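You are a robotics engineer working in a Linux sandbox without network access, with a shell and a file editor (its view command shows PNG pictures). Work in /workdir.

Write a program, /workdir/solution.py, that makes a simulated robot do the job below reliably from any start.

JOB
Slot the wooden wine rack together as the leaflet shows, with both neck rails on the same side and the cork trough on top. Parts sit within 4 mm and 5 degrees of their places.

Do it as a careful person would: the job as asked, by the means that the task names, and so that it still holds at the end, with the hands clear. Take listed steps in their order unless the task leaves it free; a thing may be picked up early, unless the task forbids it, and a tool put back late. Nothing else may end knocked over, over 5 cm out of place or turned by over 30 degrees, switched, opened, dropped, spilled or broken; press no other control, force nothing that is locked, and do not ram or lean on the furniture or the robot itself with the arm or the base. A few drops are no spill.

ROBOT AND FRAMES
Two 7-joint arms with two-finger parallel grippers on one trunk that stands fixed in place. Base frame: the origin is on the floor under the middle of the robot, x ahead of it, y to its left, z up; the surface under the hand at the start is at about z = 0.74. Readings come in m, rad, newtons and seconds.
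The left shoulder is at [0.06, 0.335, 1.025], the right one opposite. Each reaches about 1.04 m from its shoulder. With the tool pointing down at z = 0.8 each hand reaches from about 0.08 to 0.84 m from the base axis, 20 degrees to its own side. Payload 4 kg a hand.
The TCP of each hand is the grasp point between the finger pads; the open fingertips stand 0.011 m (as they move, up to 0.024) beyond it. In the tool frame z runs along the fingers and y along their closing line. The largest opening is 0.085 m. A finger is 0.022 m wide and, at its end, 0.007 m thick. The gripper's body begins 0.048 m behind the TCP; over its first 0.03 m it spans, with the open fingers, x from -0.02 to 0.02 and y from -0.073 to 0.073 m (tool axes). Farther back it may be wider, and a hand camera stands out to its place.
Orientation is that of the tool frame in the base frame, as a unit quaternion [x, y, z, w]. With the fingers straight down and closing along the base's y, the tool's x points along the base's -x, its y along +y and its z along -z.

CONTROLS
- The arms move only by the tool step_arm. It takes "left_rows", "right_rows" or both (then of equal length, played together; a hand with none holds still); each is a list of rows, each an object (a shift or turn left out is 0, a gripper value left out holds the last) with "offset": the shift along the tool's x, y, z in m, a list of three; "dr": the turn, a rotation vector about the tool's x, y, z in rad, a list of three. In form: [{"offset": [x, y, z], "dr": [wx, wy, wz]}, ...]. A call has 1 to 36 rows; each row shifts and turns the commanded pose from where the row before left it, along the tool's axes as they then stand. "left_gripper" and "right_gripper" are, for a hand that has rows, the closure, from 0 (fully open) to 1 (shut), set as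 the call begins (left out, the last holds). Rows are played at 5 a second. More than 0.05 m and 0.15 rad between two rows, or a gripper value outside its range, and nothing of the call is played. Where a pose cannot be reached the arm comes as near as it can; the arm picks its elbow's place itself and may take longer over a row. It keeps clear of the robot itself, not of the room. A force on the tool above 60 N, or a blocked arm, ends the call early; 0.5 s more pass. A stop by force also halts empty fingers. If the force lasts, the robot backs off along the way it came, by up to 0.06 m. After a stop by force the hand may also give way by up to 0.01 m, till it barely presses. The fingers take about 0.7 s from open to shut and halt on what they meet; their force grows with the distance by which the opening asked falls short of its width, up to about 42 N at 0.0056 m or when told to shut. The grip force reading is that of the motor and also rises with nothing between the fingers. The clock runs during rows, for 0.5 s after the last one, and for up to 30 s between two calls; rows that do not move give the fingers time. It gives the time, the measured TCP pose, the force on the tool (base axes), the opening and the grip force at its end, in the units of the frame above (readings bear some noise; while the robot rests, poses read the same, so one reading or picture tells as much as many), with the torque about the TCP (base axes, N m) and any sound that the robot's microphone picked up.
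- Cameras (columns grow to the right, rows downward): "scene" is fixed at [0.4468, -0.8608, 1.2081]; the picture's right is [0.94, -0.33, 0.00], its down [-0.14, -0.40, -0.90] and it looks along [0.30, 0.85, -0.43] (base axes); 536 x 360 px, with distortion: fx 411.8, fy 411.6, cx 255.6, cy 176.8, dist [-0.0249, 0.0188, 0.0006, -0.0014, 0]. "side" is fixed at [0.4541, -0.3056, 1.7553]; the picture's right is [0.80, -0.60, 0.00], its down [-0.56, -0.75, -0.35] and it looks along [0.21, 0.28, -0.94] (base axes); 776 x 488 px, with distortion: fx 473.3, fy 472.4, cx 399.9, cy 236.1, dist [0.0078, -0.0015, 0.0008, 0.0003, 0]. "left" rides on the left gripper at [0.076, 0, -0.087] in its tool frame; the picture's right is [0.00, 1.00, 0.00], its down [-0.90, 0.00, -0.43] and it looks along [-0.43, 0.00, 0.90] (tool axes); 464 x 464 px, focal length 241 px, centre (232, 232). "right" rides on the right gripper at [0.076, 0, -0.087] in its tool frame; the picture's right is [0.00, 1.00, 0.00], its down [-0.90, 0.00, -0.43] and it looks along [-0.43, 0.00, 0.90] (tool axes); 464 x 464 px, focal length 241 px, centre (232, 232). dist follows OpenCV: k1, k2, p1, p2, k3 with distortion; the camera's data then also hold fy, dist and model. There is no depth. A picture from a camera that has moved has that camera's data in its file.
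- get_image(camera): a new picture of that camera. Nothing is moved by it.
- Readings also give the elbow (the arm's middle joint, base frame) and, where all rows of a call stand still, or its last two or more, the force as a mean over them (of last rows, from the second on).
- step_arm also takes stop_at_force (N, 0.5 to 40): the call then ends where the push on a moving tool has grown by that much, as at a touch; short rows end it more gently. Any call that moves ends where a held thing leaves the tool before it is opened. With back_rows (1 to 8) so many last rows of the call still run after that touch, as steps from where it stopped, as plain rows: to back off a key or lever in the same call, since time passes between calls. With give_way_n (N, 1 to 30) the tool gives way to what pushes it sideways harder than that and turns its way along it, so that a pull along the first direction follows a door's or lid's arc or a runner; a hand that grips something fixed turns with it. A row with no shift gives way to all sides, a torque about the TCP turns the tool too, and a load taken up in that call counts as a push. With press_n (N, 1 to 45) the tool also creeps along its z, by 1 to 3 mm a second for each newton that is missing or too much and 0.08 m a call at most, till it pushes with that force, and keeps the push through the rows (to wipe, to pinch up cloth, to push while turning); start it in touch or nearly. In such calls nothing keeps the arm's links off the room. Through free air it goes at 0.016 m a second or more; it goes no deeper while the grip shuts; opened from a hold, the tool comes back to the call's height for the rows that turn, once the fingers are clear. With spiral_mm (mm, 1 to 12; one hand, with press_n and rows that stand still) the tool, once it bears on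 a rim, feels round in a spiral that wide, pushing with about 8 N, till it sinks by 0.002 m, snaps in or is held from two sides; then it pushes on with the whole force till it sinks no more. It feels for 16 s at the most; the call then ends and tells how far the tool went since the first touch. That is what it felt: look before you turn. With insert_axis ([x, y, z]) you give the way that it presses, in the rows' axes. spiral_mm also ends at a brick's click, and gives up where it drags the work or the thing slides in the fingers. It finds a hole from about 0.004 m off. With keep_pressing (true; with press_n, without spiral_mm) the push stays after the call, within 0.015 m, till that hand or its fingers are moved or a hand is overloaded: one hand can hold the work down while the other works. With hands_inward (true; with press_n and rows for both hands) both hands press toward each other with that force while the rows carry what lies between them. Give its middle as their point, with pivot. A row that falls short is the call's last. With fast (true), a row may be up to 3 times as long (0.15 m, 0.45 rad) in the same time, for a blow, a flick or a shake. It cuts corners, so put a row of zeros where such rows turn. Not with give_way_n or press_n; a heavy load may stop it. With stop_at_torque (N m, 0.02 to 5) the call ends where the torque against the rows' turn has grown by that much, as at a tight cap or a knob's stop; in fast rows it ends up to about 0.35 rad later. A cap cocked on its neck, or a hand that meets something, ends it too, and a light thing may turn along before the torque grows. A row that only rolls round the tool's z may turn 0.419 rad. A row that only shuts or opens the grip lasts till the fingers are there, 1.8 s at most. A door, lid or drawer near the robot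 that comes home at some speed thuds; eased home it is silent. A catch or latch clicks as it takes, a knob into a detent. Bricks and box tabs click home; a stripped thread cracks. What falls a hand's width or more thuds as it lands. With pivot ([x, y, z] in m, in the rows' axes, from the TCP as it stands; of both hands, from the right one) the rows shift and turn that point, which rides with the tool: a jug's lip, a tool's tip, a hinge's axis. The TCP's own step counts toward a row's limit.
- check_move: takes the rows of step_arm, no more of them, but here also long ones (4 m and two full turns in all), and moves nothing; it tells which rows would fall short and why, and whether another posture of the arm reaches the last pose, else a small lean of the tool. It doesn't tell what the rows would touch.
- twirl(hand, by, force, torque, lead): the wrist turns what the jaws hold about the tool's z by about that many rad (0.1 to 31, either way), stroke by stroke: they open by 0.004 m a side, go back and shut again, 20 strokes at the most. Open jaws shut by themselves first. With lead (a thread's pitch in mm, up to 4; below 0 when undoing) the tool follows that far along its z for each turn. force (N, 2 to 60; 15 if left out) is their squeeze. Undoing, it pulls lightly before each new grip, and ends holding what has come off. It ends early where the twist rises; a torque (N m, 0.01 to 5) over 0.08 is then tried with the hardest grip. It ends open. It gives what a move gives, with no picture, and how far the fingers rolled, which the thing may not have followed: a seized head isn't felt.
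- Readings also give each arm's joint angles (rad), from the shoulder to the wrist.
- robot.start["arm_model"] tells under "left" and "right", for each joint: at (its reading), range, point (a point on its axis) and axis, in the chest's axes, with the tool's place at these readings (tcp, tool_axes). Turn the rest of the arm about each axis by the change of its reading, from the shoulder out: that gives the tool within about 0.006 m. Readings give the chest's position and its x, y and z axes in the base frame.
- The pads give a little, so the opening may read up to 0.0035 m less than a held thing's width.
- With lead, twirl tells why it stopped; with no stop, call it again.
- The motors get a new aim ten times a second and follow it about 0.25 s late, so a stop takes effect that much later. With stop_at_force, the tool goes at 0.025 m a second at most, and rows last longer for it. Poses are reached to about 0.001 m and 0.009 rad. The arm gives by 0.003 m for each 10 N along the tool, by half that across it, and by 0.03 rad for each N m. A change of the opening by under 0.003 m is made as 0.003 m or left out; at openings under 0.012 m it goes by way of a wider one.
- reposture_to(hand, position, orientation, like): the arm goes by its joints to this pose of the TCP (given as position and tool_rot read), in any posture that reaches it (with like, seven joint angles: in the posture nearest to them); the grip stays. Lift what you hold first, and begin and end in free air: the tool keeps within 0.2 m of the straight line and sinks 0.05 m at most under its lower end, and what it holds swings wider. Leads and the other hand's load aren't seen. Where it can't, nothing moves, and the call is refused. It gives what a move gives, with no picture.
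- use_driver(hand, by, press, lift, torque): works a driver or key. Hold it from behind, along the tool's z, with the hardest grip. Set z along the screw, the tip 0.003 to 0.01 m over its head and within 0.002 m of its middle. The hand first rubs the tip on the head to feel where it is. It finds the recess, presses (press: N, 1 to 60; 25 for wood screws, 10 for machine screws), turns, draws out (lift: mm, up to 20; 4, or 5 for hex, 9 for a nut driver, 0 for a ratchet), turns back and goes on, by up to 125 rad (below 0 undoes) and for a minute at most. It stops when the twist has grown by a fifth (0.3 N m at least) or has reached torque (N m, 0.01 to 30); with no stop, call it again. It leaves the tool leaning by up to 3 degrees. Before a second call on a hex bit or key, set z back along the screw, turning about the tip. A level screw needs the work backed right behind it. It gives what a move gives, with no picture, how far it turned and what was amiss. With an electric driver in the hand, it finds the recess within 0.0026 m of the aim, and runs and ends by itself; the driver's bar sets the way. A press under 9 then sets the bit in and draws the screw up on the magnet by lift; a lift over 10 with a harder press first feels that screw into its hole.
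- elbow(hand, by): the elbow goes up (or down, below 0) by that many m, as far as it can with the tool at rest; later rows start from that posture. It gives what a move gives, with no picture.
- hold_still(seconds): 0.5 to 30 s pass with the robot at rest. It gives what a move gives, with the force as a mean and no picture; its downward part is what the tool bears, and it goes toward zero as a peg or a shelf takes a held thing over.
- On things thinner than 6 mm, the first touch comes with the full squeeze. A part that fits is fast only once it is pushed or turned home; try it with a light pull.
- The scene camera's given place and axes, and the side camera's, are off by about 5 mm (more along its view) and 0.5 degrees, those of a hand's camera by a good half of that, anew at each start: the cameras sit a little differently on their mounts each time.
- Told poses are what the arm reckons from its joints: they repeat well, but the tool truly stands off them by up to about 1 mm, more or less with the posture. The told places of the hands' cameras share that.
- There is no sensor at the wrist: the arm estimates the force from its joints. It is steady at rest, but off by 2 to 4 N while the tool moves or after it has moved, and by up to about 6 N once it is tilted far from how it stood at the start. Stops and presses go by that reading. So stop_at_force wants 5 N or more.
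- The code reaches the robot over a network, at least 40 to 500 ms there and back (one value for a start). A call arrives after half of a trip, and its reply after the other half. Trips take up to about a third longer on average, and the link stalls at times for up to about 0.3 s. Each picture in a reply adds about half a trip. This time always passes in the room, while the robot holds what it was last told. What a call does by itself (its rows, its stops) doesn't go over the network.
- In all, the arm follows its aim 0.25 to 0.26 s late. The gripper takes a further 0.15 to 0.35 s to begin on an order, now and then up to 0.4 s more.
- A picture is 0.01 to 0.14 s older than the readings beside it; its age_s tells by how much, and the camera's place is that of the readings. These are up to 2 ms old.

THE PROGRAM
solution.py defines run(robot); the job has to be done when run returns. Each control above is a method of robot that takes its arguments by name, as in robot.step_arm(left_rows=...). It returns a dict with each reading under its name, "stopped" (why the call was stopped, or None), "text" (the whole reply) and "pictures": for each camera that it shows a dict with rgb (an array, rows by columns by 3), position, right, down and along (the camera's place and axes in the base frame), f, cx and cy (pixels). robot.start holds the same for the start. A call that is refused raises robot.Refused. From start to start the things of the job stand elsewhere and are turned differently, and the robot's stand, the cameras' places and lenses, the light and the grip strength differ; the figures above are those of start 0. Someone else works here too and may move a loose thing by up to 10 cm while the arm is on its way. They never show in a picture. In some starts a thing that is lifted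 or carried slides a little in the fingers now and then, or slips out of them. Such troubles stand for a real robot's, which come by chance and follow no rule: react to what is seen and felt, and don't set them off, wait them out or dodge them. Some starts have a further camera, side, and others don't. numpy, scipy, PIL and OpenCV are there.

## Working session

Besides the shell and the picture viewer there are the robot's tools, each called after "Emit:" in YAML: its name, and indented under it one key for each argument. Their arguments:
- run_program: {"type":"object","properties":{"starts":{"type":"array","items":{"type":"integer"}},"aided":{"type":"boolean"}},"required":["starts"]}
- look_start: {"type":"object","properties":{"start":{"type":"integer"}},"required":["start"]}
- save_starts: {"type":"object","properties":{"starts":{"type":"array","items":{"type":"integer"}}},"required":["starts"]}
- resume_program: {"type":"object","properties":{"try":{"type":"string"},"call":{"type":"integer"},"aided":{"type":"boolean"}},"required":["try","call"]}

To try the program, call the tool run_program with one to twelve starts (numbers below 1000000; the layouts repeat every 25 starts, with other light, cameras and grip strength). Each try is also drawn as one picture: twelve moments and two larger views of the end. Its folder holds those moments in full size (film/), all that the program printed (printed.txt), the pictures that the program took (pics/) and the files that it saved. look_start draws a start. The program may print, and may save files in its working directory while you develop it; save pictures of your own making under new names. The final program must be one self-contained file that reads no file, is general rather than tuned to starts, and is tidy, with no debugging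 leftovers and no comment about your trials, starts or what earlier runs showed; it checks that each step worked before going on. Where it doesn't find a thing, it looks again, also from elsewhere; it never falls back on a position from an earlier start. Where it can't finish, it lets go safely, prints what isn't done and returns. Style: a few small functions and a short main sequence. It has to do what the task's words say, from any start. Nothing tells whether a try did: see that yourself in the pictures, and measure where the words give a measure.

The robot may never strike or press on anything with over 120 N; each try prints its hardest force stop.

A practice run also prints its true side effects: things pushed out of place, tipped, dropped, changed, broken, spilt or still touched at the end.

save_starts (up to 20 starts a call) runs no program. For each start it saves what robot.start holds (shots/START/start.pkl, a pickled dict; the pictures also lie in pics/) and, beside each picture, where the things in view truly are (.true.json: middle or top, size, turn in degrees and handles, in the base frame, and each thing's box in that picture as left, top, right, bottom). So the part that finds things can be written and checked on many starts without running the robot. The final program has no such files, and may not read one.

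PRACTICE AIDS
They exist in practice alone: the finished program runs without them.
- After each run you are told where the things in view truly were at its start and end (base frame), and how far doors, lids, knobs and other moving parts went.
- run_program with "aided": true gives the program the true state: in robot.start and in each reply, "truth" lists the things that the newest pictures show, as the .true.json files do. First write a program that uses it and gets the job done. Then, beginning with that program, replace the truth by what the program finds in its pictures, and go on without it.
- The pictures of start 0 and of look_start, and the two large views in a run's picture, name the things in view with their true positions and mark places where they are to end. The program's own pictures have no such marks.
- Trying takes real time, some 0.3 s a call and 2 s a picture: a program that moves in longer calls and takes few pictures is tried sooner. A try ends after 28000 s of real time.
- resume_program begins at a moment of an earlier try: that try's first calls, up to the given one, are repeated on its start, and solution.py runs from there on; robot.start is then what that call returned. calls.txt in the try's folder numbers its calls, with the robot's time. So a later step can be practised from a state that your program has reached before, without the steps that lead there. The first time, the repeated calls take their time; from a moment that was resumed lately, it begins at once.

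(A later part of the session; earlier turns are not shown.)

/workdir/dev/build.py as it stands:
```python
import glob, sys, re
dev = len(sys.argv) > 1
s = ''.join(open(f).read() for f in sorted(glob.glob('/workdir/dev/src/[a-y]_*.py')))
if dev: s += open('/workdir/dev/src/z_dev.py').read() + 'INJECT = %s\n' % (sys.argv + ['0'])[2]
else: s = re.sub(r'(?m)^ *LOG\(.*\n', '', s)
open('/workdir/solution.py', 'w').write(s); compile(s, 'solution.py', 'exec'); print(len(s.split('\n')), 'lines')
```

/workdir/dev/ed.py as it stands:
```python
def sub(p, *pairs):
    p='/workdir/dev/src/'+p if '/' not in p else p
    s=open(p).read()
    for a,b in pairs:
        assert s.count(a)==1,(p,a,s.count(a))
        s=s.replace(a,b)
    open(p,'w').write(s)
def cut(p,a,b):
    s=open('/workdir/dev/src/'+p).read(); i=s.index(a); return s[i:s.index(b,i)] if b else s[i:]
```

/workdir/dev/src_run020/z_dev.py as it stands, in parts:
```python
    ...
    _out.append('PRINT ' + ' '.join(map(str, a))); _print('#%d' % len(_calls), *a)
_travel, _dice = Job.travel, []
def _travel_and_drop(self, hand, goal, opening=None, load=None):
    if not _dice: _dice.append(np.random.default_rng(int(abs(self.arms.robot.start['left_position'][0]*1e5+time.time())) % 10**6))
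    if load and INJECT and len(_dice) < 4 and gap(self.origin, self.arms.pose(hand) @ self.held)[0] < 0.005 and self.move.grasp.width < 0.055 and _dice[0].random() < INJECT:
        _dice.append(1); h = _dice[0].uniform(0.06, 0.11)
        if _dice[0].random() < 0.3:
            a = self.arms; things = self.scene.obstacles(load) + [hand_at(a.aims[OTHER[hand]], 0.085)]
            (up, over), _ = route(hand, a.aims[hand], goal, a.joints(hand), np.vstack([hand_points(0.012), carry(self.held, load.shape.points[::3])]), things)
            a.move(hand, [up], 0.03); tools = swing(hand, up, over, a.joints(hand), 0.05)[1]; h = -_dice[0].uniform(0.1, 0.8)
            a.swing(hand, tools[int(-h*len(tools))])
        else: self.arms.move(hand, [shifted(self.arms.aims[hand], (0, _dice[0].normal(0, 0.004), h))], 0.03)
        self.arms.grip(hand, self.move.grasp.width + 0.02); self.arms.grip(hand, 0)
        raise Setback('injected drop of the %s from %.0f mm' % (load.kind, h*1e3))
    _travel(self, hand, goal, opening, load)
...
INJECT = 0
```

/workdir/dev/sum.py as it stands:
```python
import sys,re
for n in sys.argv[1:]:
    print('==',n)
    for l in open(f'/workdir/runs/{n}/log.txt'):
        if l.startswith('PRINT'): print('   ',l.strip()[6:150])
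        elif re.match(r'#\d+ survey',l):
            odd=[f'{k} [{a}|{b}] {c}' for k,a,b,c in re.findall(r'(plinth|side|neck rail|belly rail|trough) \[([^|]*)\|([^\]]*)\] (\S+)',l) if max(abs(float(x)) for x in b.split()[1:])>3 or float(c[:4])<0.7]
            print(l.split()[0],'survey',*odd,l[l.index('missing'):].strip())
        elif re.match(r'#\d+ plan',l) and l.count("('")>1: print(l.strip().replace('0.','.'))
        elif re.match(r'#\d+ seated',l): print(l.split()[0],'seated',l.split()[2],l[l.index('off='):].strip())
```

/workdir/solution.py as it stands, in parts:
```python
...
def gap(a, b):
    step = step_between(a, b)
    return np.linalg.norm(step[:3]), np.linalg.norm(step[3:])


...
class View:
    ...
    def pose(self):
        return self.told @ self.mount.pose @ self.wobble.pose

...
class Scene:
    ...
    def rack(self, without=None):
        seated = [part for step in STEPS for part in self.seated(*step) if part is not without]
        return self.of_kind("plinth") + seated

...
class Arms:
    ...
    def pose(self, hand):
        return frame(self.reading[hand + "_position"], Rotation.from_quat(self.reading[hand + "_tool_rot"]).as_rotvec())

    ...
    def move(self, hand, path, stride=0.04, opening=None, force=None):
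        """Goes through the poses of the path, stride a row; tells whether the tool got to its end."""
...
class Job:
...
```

View /workdir/runs/020_start211/film.png

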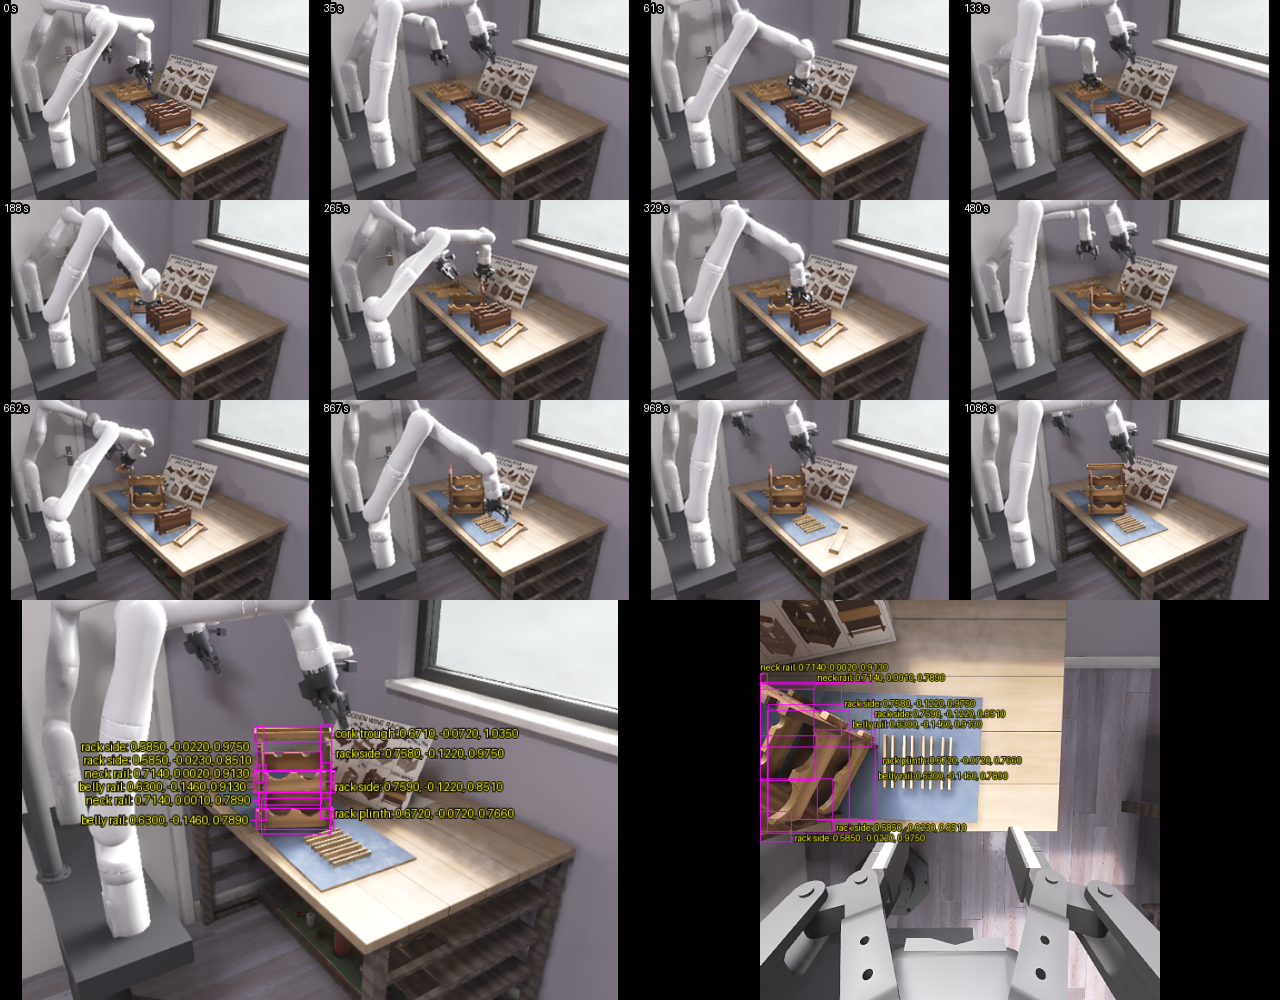

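```bash
cd /workdir; python3 - <<'E'
exec(open('/workdir/dev/ed.py').read())
sub('z_dev.py',
(cut('z_dev.py','    if load and INJECT and len','            a = self.arms;'),
'''    if not _step: _step.append(int(_dice[0].integers(1, 10)))
    if load and INJECT and len(_dice) < 2 and gap(self.origin, self.arms.pose(hand) @ self.held)[0] < 0.005 and self.move.grasp.width < 0.055 and len(self.scene.rack()) >= _step[0]:
        _dice.append(1); h = _dice[0].uniform(0.06, 0.11)
        if _dice[0].random() < INJECT:
'''),
('_travel, _dice = Job.travel, []','_travel, _dice, _step = Job.travel, [], []'))
E
python3 dev/build.py dev 1
```

```text
1476 lines
```

Emit:
run_program:
  starts: [214,215,224,205,210,207,218,220]

```text
start 214: the program ran to its end; ended at 2347 s after 838 calls; force stops 0; side effects: none; picture: runs/021_start214/film.png
truly, at the start (base frame, m): rack plinth middle [0.789, -0.037, 0.766], turned 103.0 degrees; neck rail middle [0.73, 0.147, 0.779], turned 0.0 degrees; belly rail middle [0.73, 0.267, 0.779], turned 0.0 degrees; rack side middle [0.73, -0.198, 0.805], turned 0.0 degrees; rack side middle [0.73, -0.246, 0.805], turned 0.0 degrees; neck rail middle [0.73, 0.207, 0.779], turned 0.0 degrees; belly rail middle [0.73, 0.327, 0.779], turned 0.0 degrees; rack side middle [0.73, -0.294, 0.805], turned 0.0 degrees; rack side middle [0.73, -0.342, 0.805], turned 0.0 degrees; cork trough middle [0.735, -0.44, 0.758], turned 179.0 degrees; door lever middle [0.389, 0.622, 1.021], turned to -0.0 degrees (shut 0.0, open 40.0); blue work board middle [0.74, -0.028, 0.752], turned -90.0 degrees
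truly, at the end (base frame, m): rack plinth middle [0.701, -0.024, 0.766], turned 150.0 degrees; neck rail middle [0.743, 0.049, 0.789], turned -30.0 degrees; belly rail middle [0.658, -0.098, 0.789], turned -30.0 degrees; rack side middle [0.788, -0.074, 0.851], turned 60.0 degrees; rack side middle [0.614, 0.026, 0.851], turned 60.0 degrees; neck rail middle [0.744, 0.05, 0.913], turned -30.0 degrees; belly rail middle [0.659, -0.098, 0.913], turned -30.0 degrees; rack side middle [0.788, -0.074, 0.975], turned 60.0 degrees; rack side middle [0.697, -0.022, 0.834], turned -120.0 degrees; cork trough middle [0.735, -0.441, 0.758], turned 179.0 degrees; blue work board middle [0.74, -0.028, 0.752], turned -90.0 degrees
truly, parts that move: door lever turns from 0 (shut) to 40 (open) degrees: -0 at the start, -0 to -0 on the way, -0 at the end
#248 Setback: injected drop of the side from -676 mm
#336 Setback: no side is in sight and in reach
#463 Setback: no side is in sight and in reach
#576 Setback: no side is in sight and in reach
#683 Setback: no side is in sight and in reach
#772 Setback: no side is in sight and in reach
#838 Setback: no side is in sight and in reach
#838 Not in place: side, trough
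#838 real 3780 cpu 1301

start 215: the program ran to its end; ended at 2703 s after 1208 calls; force stops 0; side effects: none; picture: runs/021_start215/film.png
truly, at the start (base frame, m): rack plinth middle [0.745, -0.004, 0.766], turned 82.0 degrees; neck rail middle [0.686, 0.138, 0.779], turned -3.0 degrees; belly rail middle [0.693, 0.258, 0.779], turned -3.0 degrees; rack side middle [0.668, -0.207, 0.805], turned -3.0 degrees; rack side middle [0.665, -0.255, 0.805], turned -3.0 degrees; neck rail middle [0.69, 0.198, 0.779], turned -3.0 degrees; belly rail middle [0.696, 0.318, 0.779], turned -3.0 degrees; rack side middle [0.663, -0.302, 0.805], turned -3.0 degrees; rack side middle [0.66, -0.35, 0.805], turned -3.0 degrees; cork trough middle [0.657, -0.407, 0.761], turned -3.0 degrees; door lever middle [0.339, 0.622, 1.021], turned to -0.0 degrees (shut 0.0, open 40.0)
truly, at the end (base frame, m): rack plinth middle [0.675, -0.035, 0.766], turned -30.0 degrees; neck rail middle [0.717, 0.039, 0.789], turned -30.0 degrees; belly rail middle [0.632, -0.108, 0.789], turned -30.0 degrees; rack side middle [0.761, -0.084, 0.851], turned 60.0 degrees; rack side middle [0.589, 0.016, 0.851], turned 60.0 degrees; neck rail middle [0.717, 0.04, 0.913], turned -30.0 degrees; belly rail middle [0.632, -0.107, 0.913], turned -30.0 degrees; rack side middle [0.762, -0.083, 0.975], turned 60.0 degrees; rack side middle [0.589, 0.017, 0.975], turned 60.0 degrees; cork trough middle [0.604, -0.366, 0.769], turned -37.0 degrees; door lever middle [0.339, 0.622, 1.021], turned to -0.0 degrees (shut 0.0, open 40.0)
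truly, parts that move: door lever turns from 0 (shut) to 40 (open) degrees: -0 at the start, -0 to -0 on the way, -0 at the end
#293 Setback: the fingers didn't get hold of the trough
#351 Setback: injected drop of the trough from -556 mm
#421 Setback: no trough is in sight and in reach
#608 Setback: no trough is in sight and in reach
#825 Setback: no trough is in sight and in reach
#1009 Setback: no trough is in sight and in reach
#1208 Setback: no trough is in sight and in reach
#1208 Not in place: trough
#1208 real 5415 cpu 2614

start 224: the program ran to its end; ended at 877 s after 429 calls; force stops 0; side effects: none; picture: runs/021_start224/film.png
truly, at the start (base frame, m): rack plinth middle [0.759, -0.028, 0.766], turned -93.0 degrees; neck rail middle [0.738, 0.148, 0.779], turned -3.0 degrees; belly rail middle [0.745, 0.268, 0.779], turned -3.0 degrees; rack side middle [0.721, -0.196, 0.805], turned -3.0 degrees; rack side middle [0.718, -0.244, 0.805], turned -3.0 degrees; neck rail middle [0.742, 0.208, 0.779], turned -3.0 degrees; belly rail middle [0.748, 0.328, 0.779], turned -3.0 degrees; rack side middle [0.716, -0.292, 0.805], turned -3.0 degrees; rack side middle [0.713, -0.34, 0.805], turned -3.0 degrees; cork trough middle [0.668, -0.426, 0.761], turned -169.0 degrees; blue work board middle [0.739, -0.027, 0.752], turned -93.0 degrees; door lever middle [0.389, 0.622, 1.021], turned to -0.0 degrees (shut 0.0, open 40.0)
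truly, at the end (base frame, m): rack plinth middle [0.699, -0.024, 0.766], turned -30.0 degrees; neck rail middle [0.741, 0.05, 0.789], turned -30.0 degrees; belly rail middle [0.656, -0.097, 0.789], turned -30.0 degrees; rack side middle [0.785, -0.073, 0.851], turned 60.0 degrees; rack side middle [0.612, 0.027, 0.851], turned 60.0 degrees; neck rail middle [0.741, 0.05, 0.913], turned -30.0 degrees; belly rail middle [0.656, -0.097, 0.913], turned -30.0 degrees; rack side middle [0.785, -0.073, 0.975], turned 60.0 degrees; rack side middle [0.612, 0.027, 0.975], turned 60.0 degrees; cork trough middle [0.698, -0.023, 1.035], turned 150.0 degrees; door lever middle [0.389, 0.622, 1.021], turned to -0.0 degrees (shut 0.0, open 40.0)
truly, parts that move: door lever turns from 0 (shut) to 40 (open) degrees: -0 at the start, -0 to -0 on the way, -0 at the end
#83 Setback: the left hand didn't get there (stopped in row 4 (left hand): the held thing left the tool; the commanded pose is now the measured one)
#230 Setback: injected drop of the belly rail from -410 mm
#429 The rack is together.
#429 real 1464 cpu 199

start 205: the program ran to its end; ended at 2326 s after 844 calls; force stops 0; side effects: rack ledge on the floor; picture: runs/021_start205/film.png
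truly, at the start (base frame, m): rack plinth middle [0.746, -0.066, 0.766], turned 89.0 degrees; neck rail middle [0.687, 0.1, 0.779], turned -1.0 degrees; belly rail middle [0.689, 0.22, 0.779], turned -1.0 degrees; rack side middle [0.682, -0.245, 0.805], turned -1.0 degrees; rack side middle [0.682, -0.293, 0.805], turned -1.0 degrees; neck rail middle [0.688, 0.16, 0.779], turned -1.0 degrees; belly rail middle [0.689, 0.28, 0.779], turned -1.0 degrees; rack side middle [0.681, -0.341, 0.805], turned -1.0 degrees; rack side middle [0.68, -0.389, 0.805], turned -1.0 degrees; cork trough middle [0.68, -0.446, 0.761], turned -1.0 degrees; blue work board middle [0.695, -0.075, 0.752], turned -91.0 degrees; door lever middle [0.339, 0.572, 1.021], turned to -0.0 degrees (shut 0.0, open 40.0)
truly, at the end (base frame, m): rack plinth middle [0.68, -0.073, 0.766], turned 150.0 degrees; neck rail middle [0.722, 0.001, 0.789], turned -30.0 degrees; belly rail middle [0.638, -0.147, 0.789], turned -30.0 degrees; rack side middle [0.767, -0.122, 0.851], turned 60.0 degrees; rack side middle [0.593, -0.023, 0.851], turned 60.0 degrees; neck rail middle [0.722, 0.001, 0.913], turned -30.0 degrees; belly rail middle [0.638, -0.146, 0.913], turned -30.0 degrees; rack side middle [0.767, -0.122, 0.975], turned 60.0 degrees; rack side middle [0.594, -0.023, 0.975], turned 60.0 degrees; cork trough middle [0.328, -0.088, 0.012], turned 97.0 degrees; door lever middle [0.339, 0.572, 1.021], turned to -0.0 degrees (shut 0.0, open 40.0)
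truly, parts that move: door lever turns from 0 (shut) to 40 (open) degrees: -0 at the start, -0 to -0 on the way, -0 at the end
#286 Setback: the fingers didn't get hold of the trough
#345 Setback: injected drop of the trough from -656 mm
#390 Setback: the trough isn't where it was
#531 Setback: no trough is in sight and in reach
#617 Setback: no trough is in sight and in reach
#713 Setback: no trough is in sight and in reach
#844 Setback: no trough is in sight and in reach
#844 Not in place: trough
#844 real 3545 cpu 1118

start 210: the program ran to its end; ended at 1352 s after 622 calls; force stops 0; side effects: none; picture: runs/021_start210/film.png
truly, at the start (base frame, m): rack plinth middle [0.71, -0.152, 0.766], turned -90.0 degrees; neck rail middle [0.682, 0.023, 0.779], turned 0.0 degrees; belly rail middle [0.682, 0.143, 0.779], turned 0.0 degrees; rack side middle [0.679, -0.322, 0.805], turned 0.0 degrees; rack side middle [0.679, -0.37, 0.805], turned 0.0 degrees; neck rail middle [0.682, 0.083, 0.779], turned 0.0 degrees; belly rail middle [0.683, 0.203, 0.779], turned 0.0 degrees; rack side middle [0.679, -0.418, 0.805], turned 0.0 degrees; rack side middle [0.678, -0.466, 0.805], turned 0.0 degrees; cork trough middle [0.678, -0.523, 0.761], turned 0.0 degrees; door lever middle [0.339, 0.522, 1.021], turned to -0.0 degrees (shut 0.0, open 40.0); blue work board middle [0.69, -0.152, 0.752], turned -90.0 degrees
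truly, at the end (base frame, m): rack plinth middle [0.676, -0.151, 0.766], turned -30.0 degrees; neck rail middle [0.718, -0.077, 0.789], turned -30.0 degrees; belly rail middle [0.634, -0.225, 0.789], turned -30.0 degrees; rack side middle [0.763, -0.201, 0.851], turned 60.0 degrees; rack side middle [0.589, -0.102, 0.851], turned 60.0 degrees; neck rail middle [0.718, -0.077, 0.913], turned -30.0 degrees; belly rail middle [0.634, -0.225, 0.913], turned -30.0 degrees; rack side middle [0.763, -0.2, 0.975], turned 60.0 degrees; rack side middle [0.589, -0.101, 0.975], turned 61.0 degrees; cork trough middle [0.676, -0.151, 1.035], turned -30.0 degrees; door lever middle [0.339, 0.522, 1.021], turned to -0.0 degrees (shut 0.0, open 40.0)
truly, parts that move: door lever turns from 0 (shut) to 40 (open) degrees: -0 at the start, -0 to -0 on the way, -0 at the end
#118 Setback: injected drop of the side from -592 mm
#219 Setback: the left hand didn't get there (stopped in row 5 (left hand): the held thing left the tool; the commanded pose is now the measured one)
#278 Setback: the left hand has no clear way
#458 Setback: the right hand didn't get there (stopped in row 4 (right hand): the held thing left the tool; the commanded pose is now the measured one)
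#492 Setback: the right hand didn't get there (stopped in row 5 (right hand): the held thing left the tool; the commanded pose is now the measured one)
#622 The rack is together.
#622 real 2079 cpu 397

start 207: the program ran to its end; ended at 824 s after 433 calls; force stops 0; side effects: none; picture: runs/021_start207/film.png
truly, at the start (base frame, m): rack plinth middle [0.708, -0.145, 0.766], turned -90.0 degrees; neck rail middle [0.678, 0.03, 0.779], turned 0.0 degrees; belly rail middle [0.678, 0.15, 0.779], turned 0.0 degrees; rack side middle [0.679, -0.315, 0.805], turned 0.0 degrees; rack side middle [0.679, -0.363, 0.805], turned 0.0 degrees; neck rail middle [0.678, 0.09, 0.779], turned 0.0 degrees; belly rail middle [0.678, 0.21, 0.779], turned 0.0 degrees; rack side middle [0.679, -0.411, 0.805], turned 0.0 degrees; rack side middle [0.679, -0.459, 0.805], turned 0.0 degrees; cork trough middle [0.679, -0.516, 0.761], turned 0.0 degrees; door lever middle [0.339, 0.522, 1.021], turned to -0.0 degrees (shut 0.0, open 40.0); blue work board middle [0.688, -0.145, 0.752], turned -90.0 degrees
truly, at the end (base frame, m): rack plinth middle [0.675, -0.144, 0.766], turned -30.0 degrees; neck rail middle [0.717, -0.071, 0.789], turned -30.0 degrees; belly rail middle [0.632, -0.217, 0.789], turned -30.0 degrees; rack side middle [0.761, -0.194, 0.851], turned 60.0 degrees; rack side middle [0.588, -0.094, 0.851], turned 60.0 degrees; neck rail middle [0.717, -0.07, 0.913], turned -30.0 degrees; belly rail middle [0.631, -0.217, 0.913], turned -30.0 degrees; rack side middle [0.587, -0.094, 0.975], turned 60.0 degrees; rack side middle [0.761, -0.193, 0.975], turned 60.0 degrees; cork trough middle [0.675, -0.144, 1.035], turned -30.0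 degrees; door lever middle [0.339, 0.522, 1.021], turned to -0.0 degrees (shut 0.0, open 40.0)
truly, parts that move: door lever turns from 0 (shut) to 40 (open) degrees: -0 at the start, -0 to -0 on the way, -0 at the end
#117 Setback: the right hand didn't get there (stopped in row 4 (right hand): the held thing left the tool; the commanded pose is now the measured one)
#259 Setback: injected drop of the side from -178 mm
#433 The rack is together.
#433 real 1383 cpu 191

start 218: the program ran to its end; ended at 710 s after 392 calls; force stops 0; side effects: none; picture: runs/021_start218/film.png
truly, at the start (base frame, m): rack plinth middle [0.717, -0.078, 0.766], turned -90.0 degrees; neck rail middle [0.686, 0.097, 0.779], turned 0.0 degrees; belly rail middle [0.685, 0.217, 0.779], turned 0.0 degrees; rack side middle [0.688, -0.248, 0.805], turned 0.0 degrees; rack side middle [0.688, -0.296, 0.805], turned 0.0 degrees; neck rail middle [0.686, 0.157, 0.779], turned 0.0 degrees; belly rail middle [0.685, 0.277, 0.779], turned 0.0 degrees; rack side middle [0.688, -0.344, 0.805], turned 0.0 degrees; rack side middle [0.688, -0.392, 0.805], turned 0.0 degrees; cork trough middle [0.689, -0.449, 0.761], turned 0.0 degrees; door lever middle [0.339, 0.572, 1.021], turned to -0.0 degrees (shut 0.0, open 40.0)
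truly, at the end (base frame, m): rack plinth middle [0.68, -0.076, 0.766], turned -30.0 degrees; neck rail middle [0.722, -0.002, 0.789], turned -30.0 degrees; belly rail middle [0.637, -0.149, 0.789], turned -30.0 degrees; rack side middle [0.766, -0.126, 0.851], turned 60.0 degrees; rack side middle [0.593, -0.025, 0.851], turned 60.0 degrees; neck rail middle [0.722, -0.002, 0.913], turned 150.0 degrees; belly rail middle [0.637, -0.149, 0.913], turned -30.0 degrees; rack side middle [0.766, -0.125, 0.975], turned 60.0 degrees; rack side middle [0.593, -0.026, 0.975], turned 60.0 degrees; cork trough middle [0.68, -0.075, 1.035], turned -30.0 degrees; door lever middle [0.339, 0.572, 1.021], turned to -0.0 degrees (shut 0.0, open 40.0)
truly, parts that move: door lever turns from 0 (shut) to 40 (open) degrees: -0 at the start, -0 to -0 on the way, -0 at the end
#172 Setback: injected drop of the neck rail from -138 mm
#392 The rack is together.
#392 real 1227 cpu 170

start 220: the program ran to its end; ended at 2257 s after 886 calls; force stops 0; side effects: rack side11 on the floor; picture: runs/021_start220/film.png
truly, at the start (base frame, m): rack plinth middle [0.738, -0.071, 0.766], turned -94.0 degrees; neck rail middle [0.674, 0.133, 0.779], turned -2.0 degrees; belly rail middle [0.678, 0.253, 0.779], turned -2.0 degrees; rack side middle [0.66, -0.211, 0.805], turned -2.0 degrees; rack side middle [0.658, -0.259, 0.805], turned -2.0 degrees; neck rail middle [0.676, 0.193, 0.779], turned -2.0 degrees; belly rail middle [0.681, 0.313, 0.779], turned -2.0 degrees; rack side middle [0.656, -0.307, 0.805], turned -2.0 degrees; rack side middle [0.654, -0.355, 0.805], turned -2.0 degrees; cork trough middle [0.652, -0.412, 0.761], turned -2.0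 degrees
truly, at the end (base frame, m): rack plinth middle [0.663, -0.037, 0.766], turned -30.0 degrees; neck rail middle [0.705, 0.037, 0.789], turned -30.0 degrees; belly rail middle [0.621, -0.11, 0.789], turned -30.0 degrees; rack side middle [0.75, -0.086, 0.851], turned 60.0 degrees; rack side middle [0.576, 0.013, 0.851], turned 60.0 degrees; neck rail middle [0.706, 0.037, 0.913], turned -30.0 degrees; belly rail middle [0.621, -0.11, 0.913], turned -30.0 degrees; rack side middle [0.75, -0.086, 0.975], turned 60.0 degrees; rack side middle [0.064, -0.708, 0.006], turned 49.0 degrees; cork trough middle [0.652, -0.412, 0.761], turned -2.0 degrees; door lever middle [0.339, 0.622, 1.021], turned to -0.0 degrees (shut 0.0, open 40.0)
truly, parts that move: door lever turns from 0 (shut) to 40 (open) degrees: -0 at the start, -0 to -0 on the way, -0 at the end
#115 Setback: the right hand didn't get there (stopped in row 4 (right hand): the held thing left the tool; the commanded pose is now the measured one)
#283 Setback: injected drop of the side from -614 mm
#349 Setback: no side is in sight and in reach
#518 Setback: no side is in sight and in reach
#608 Setback: no side is in sight and in reach
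#698 Setback: no side is in sight and in reach
#795 Setback: no side is in sight and in reach
#886 Setback: no side is in sight and in reach
#886 Not in place: side, trough
#886 real 3538 cpu 1143
```

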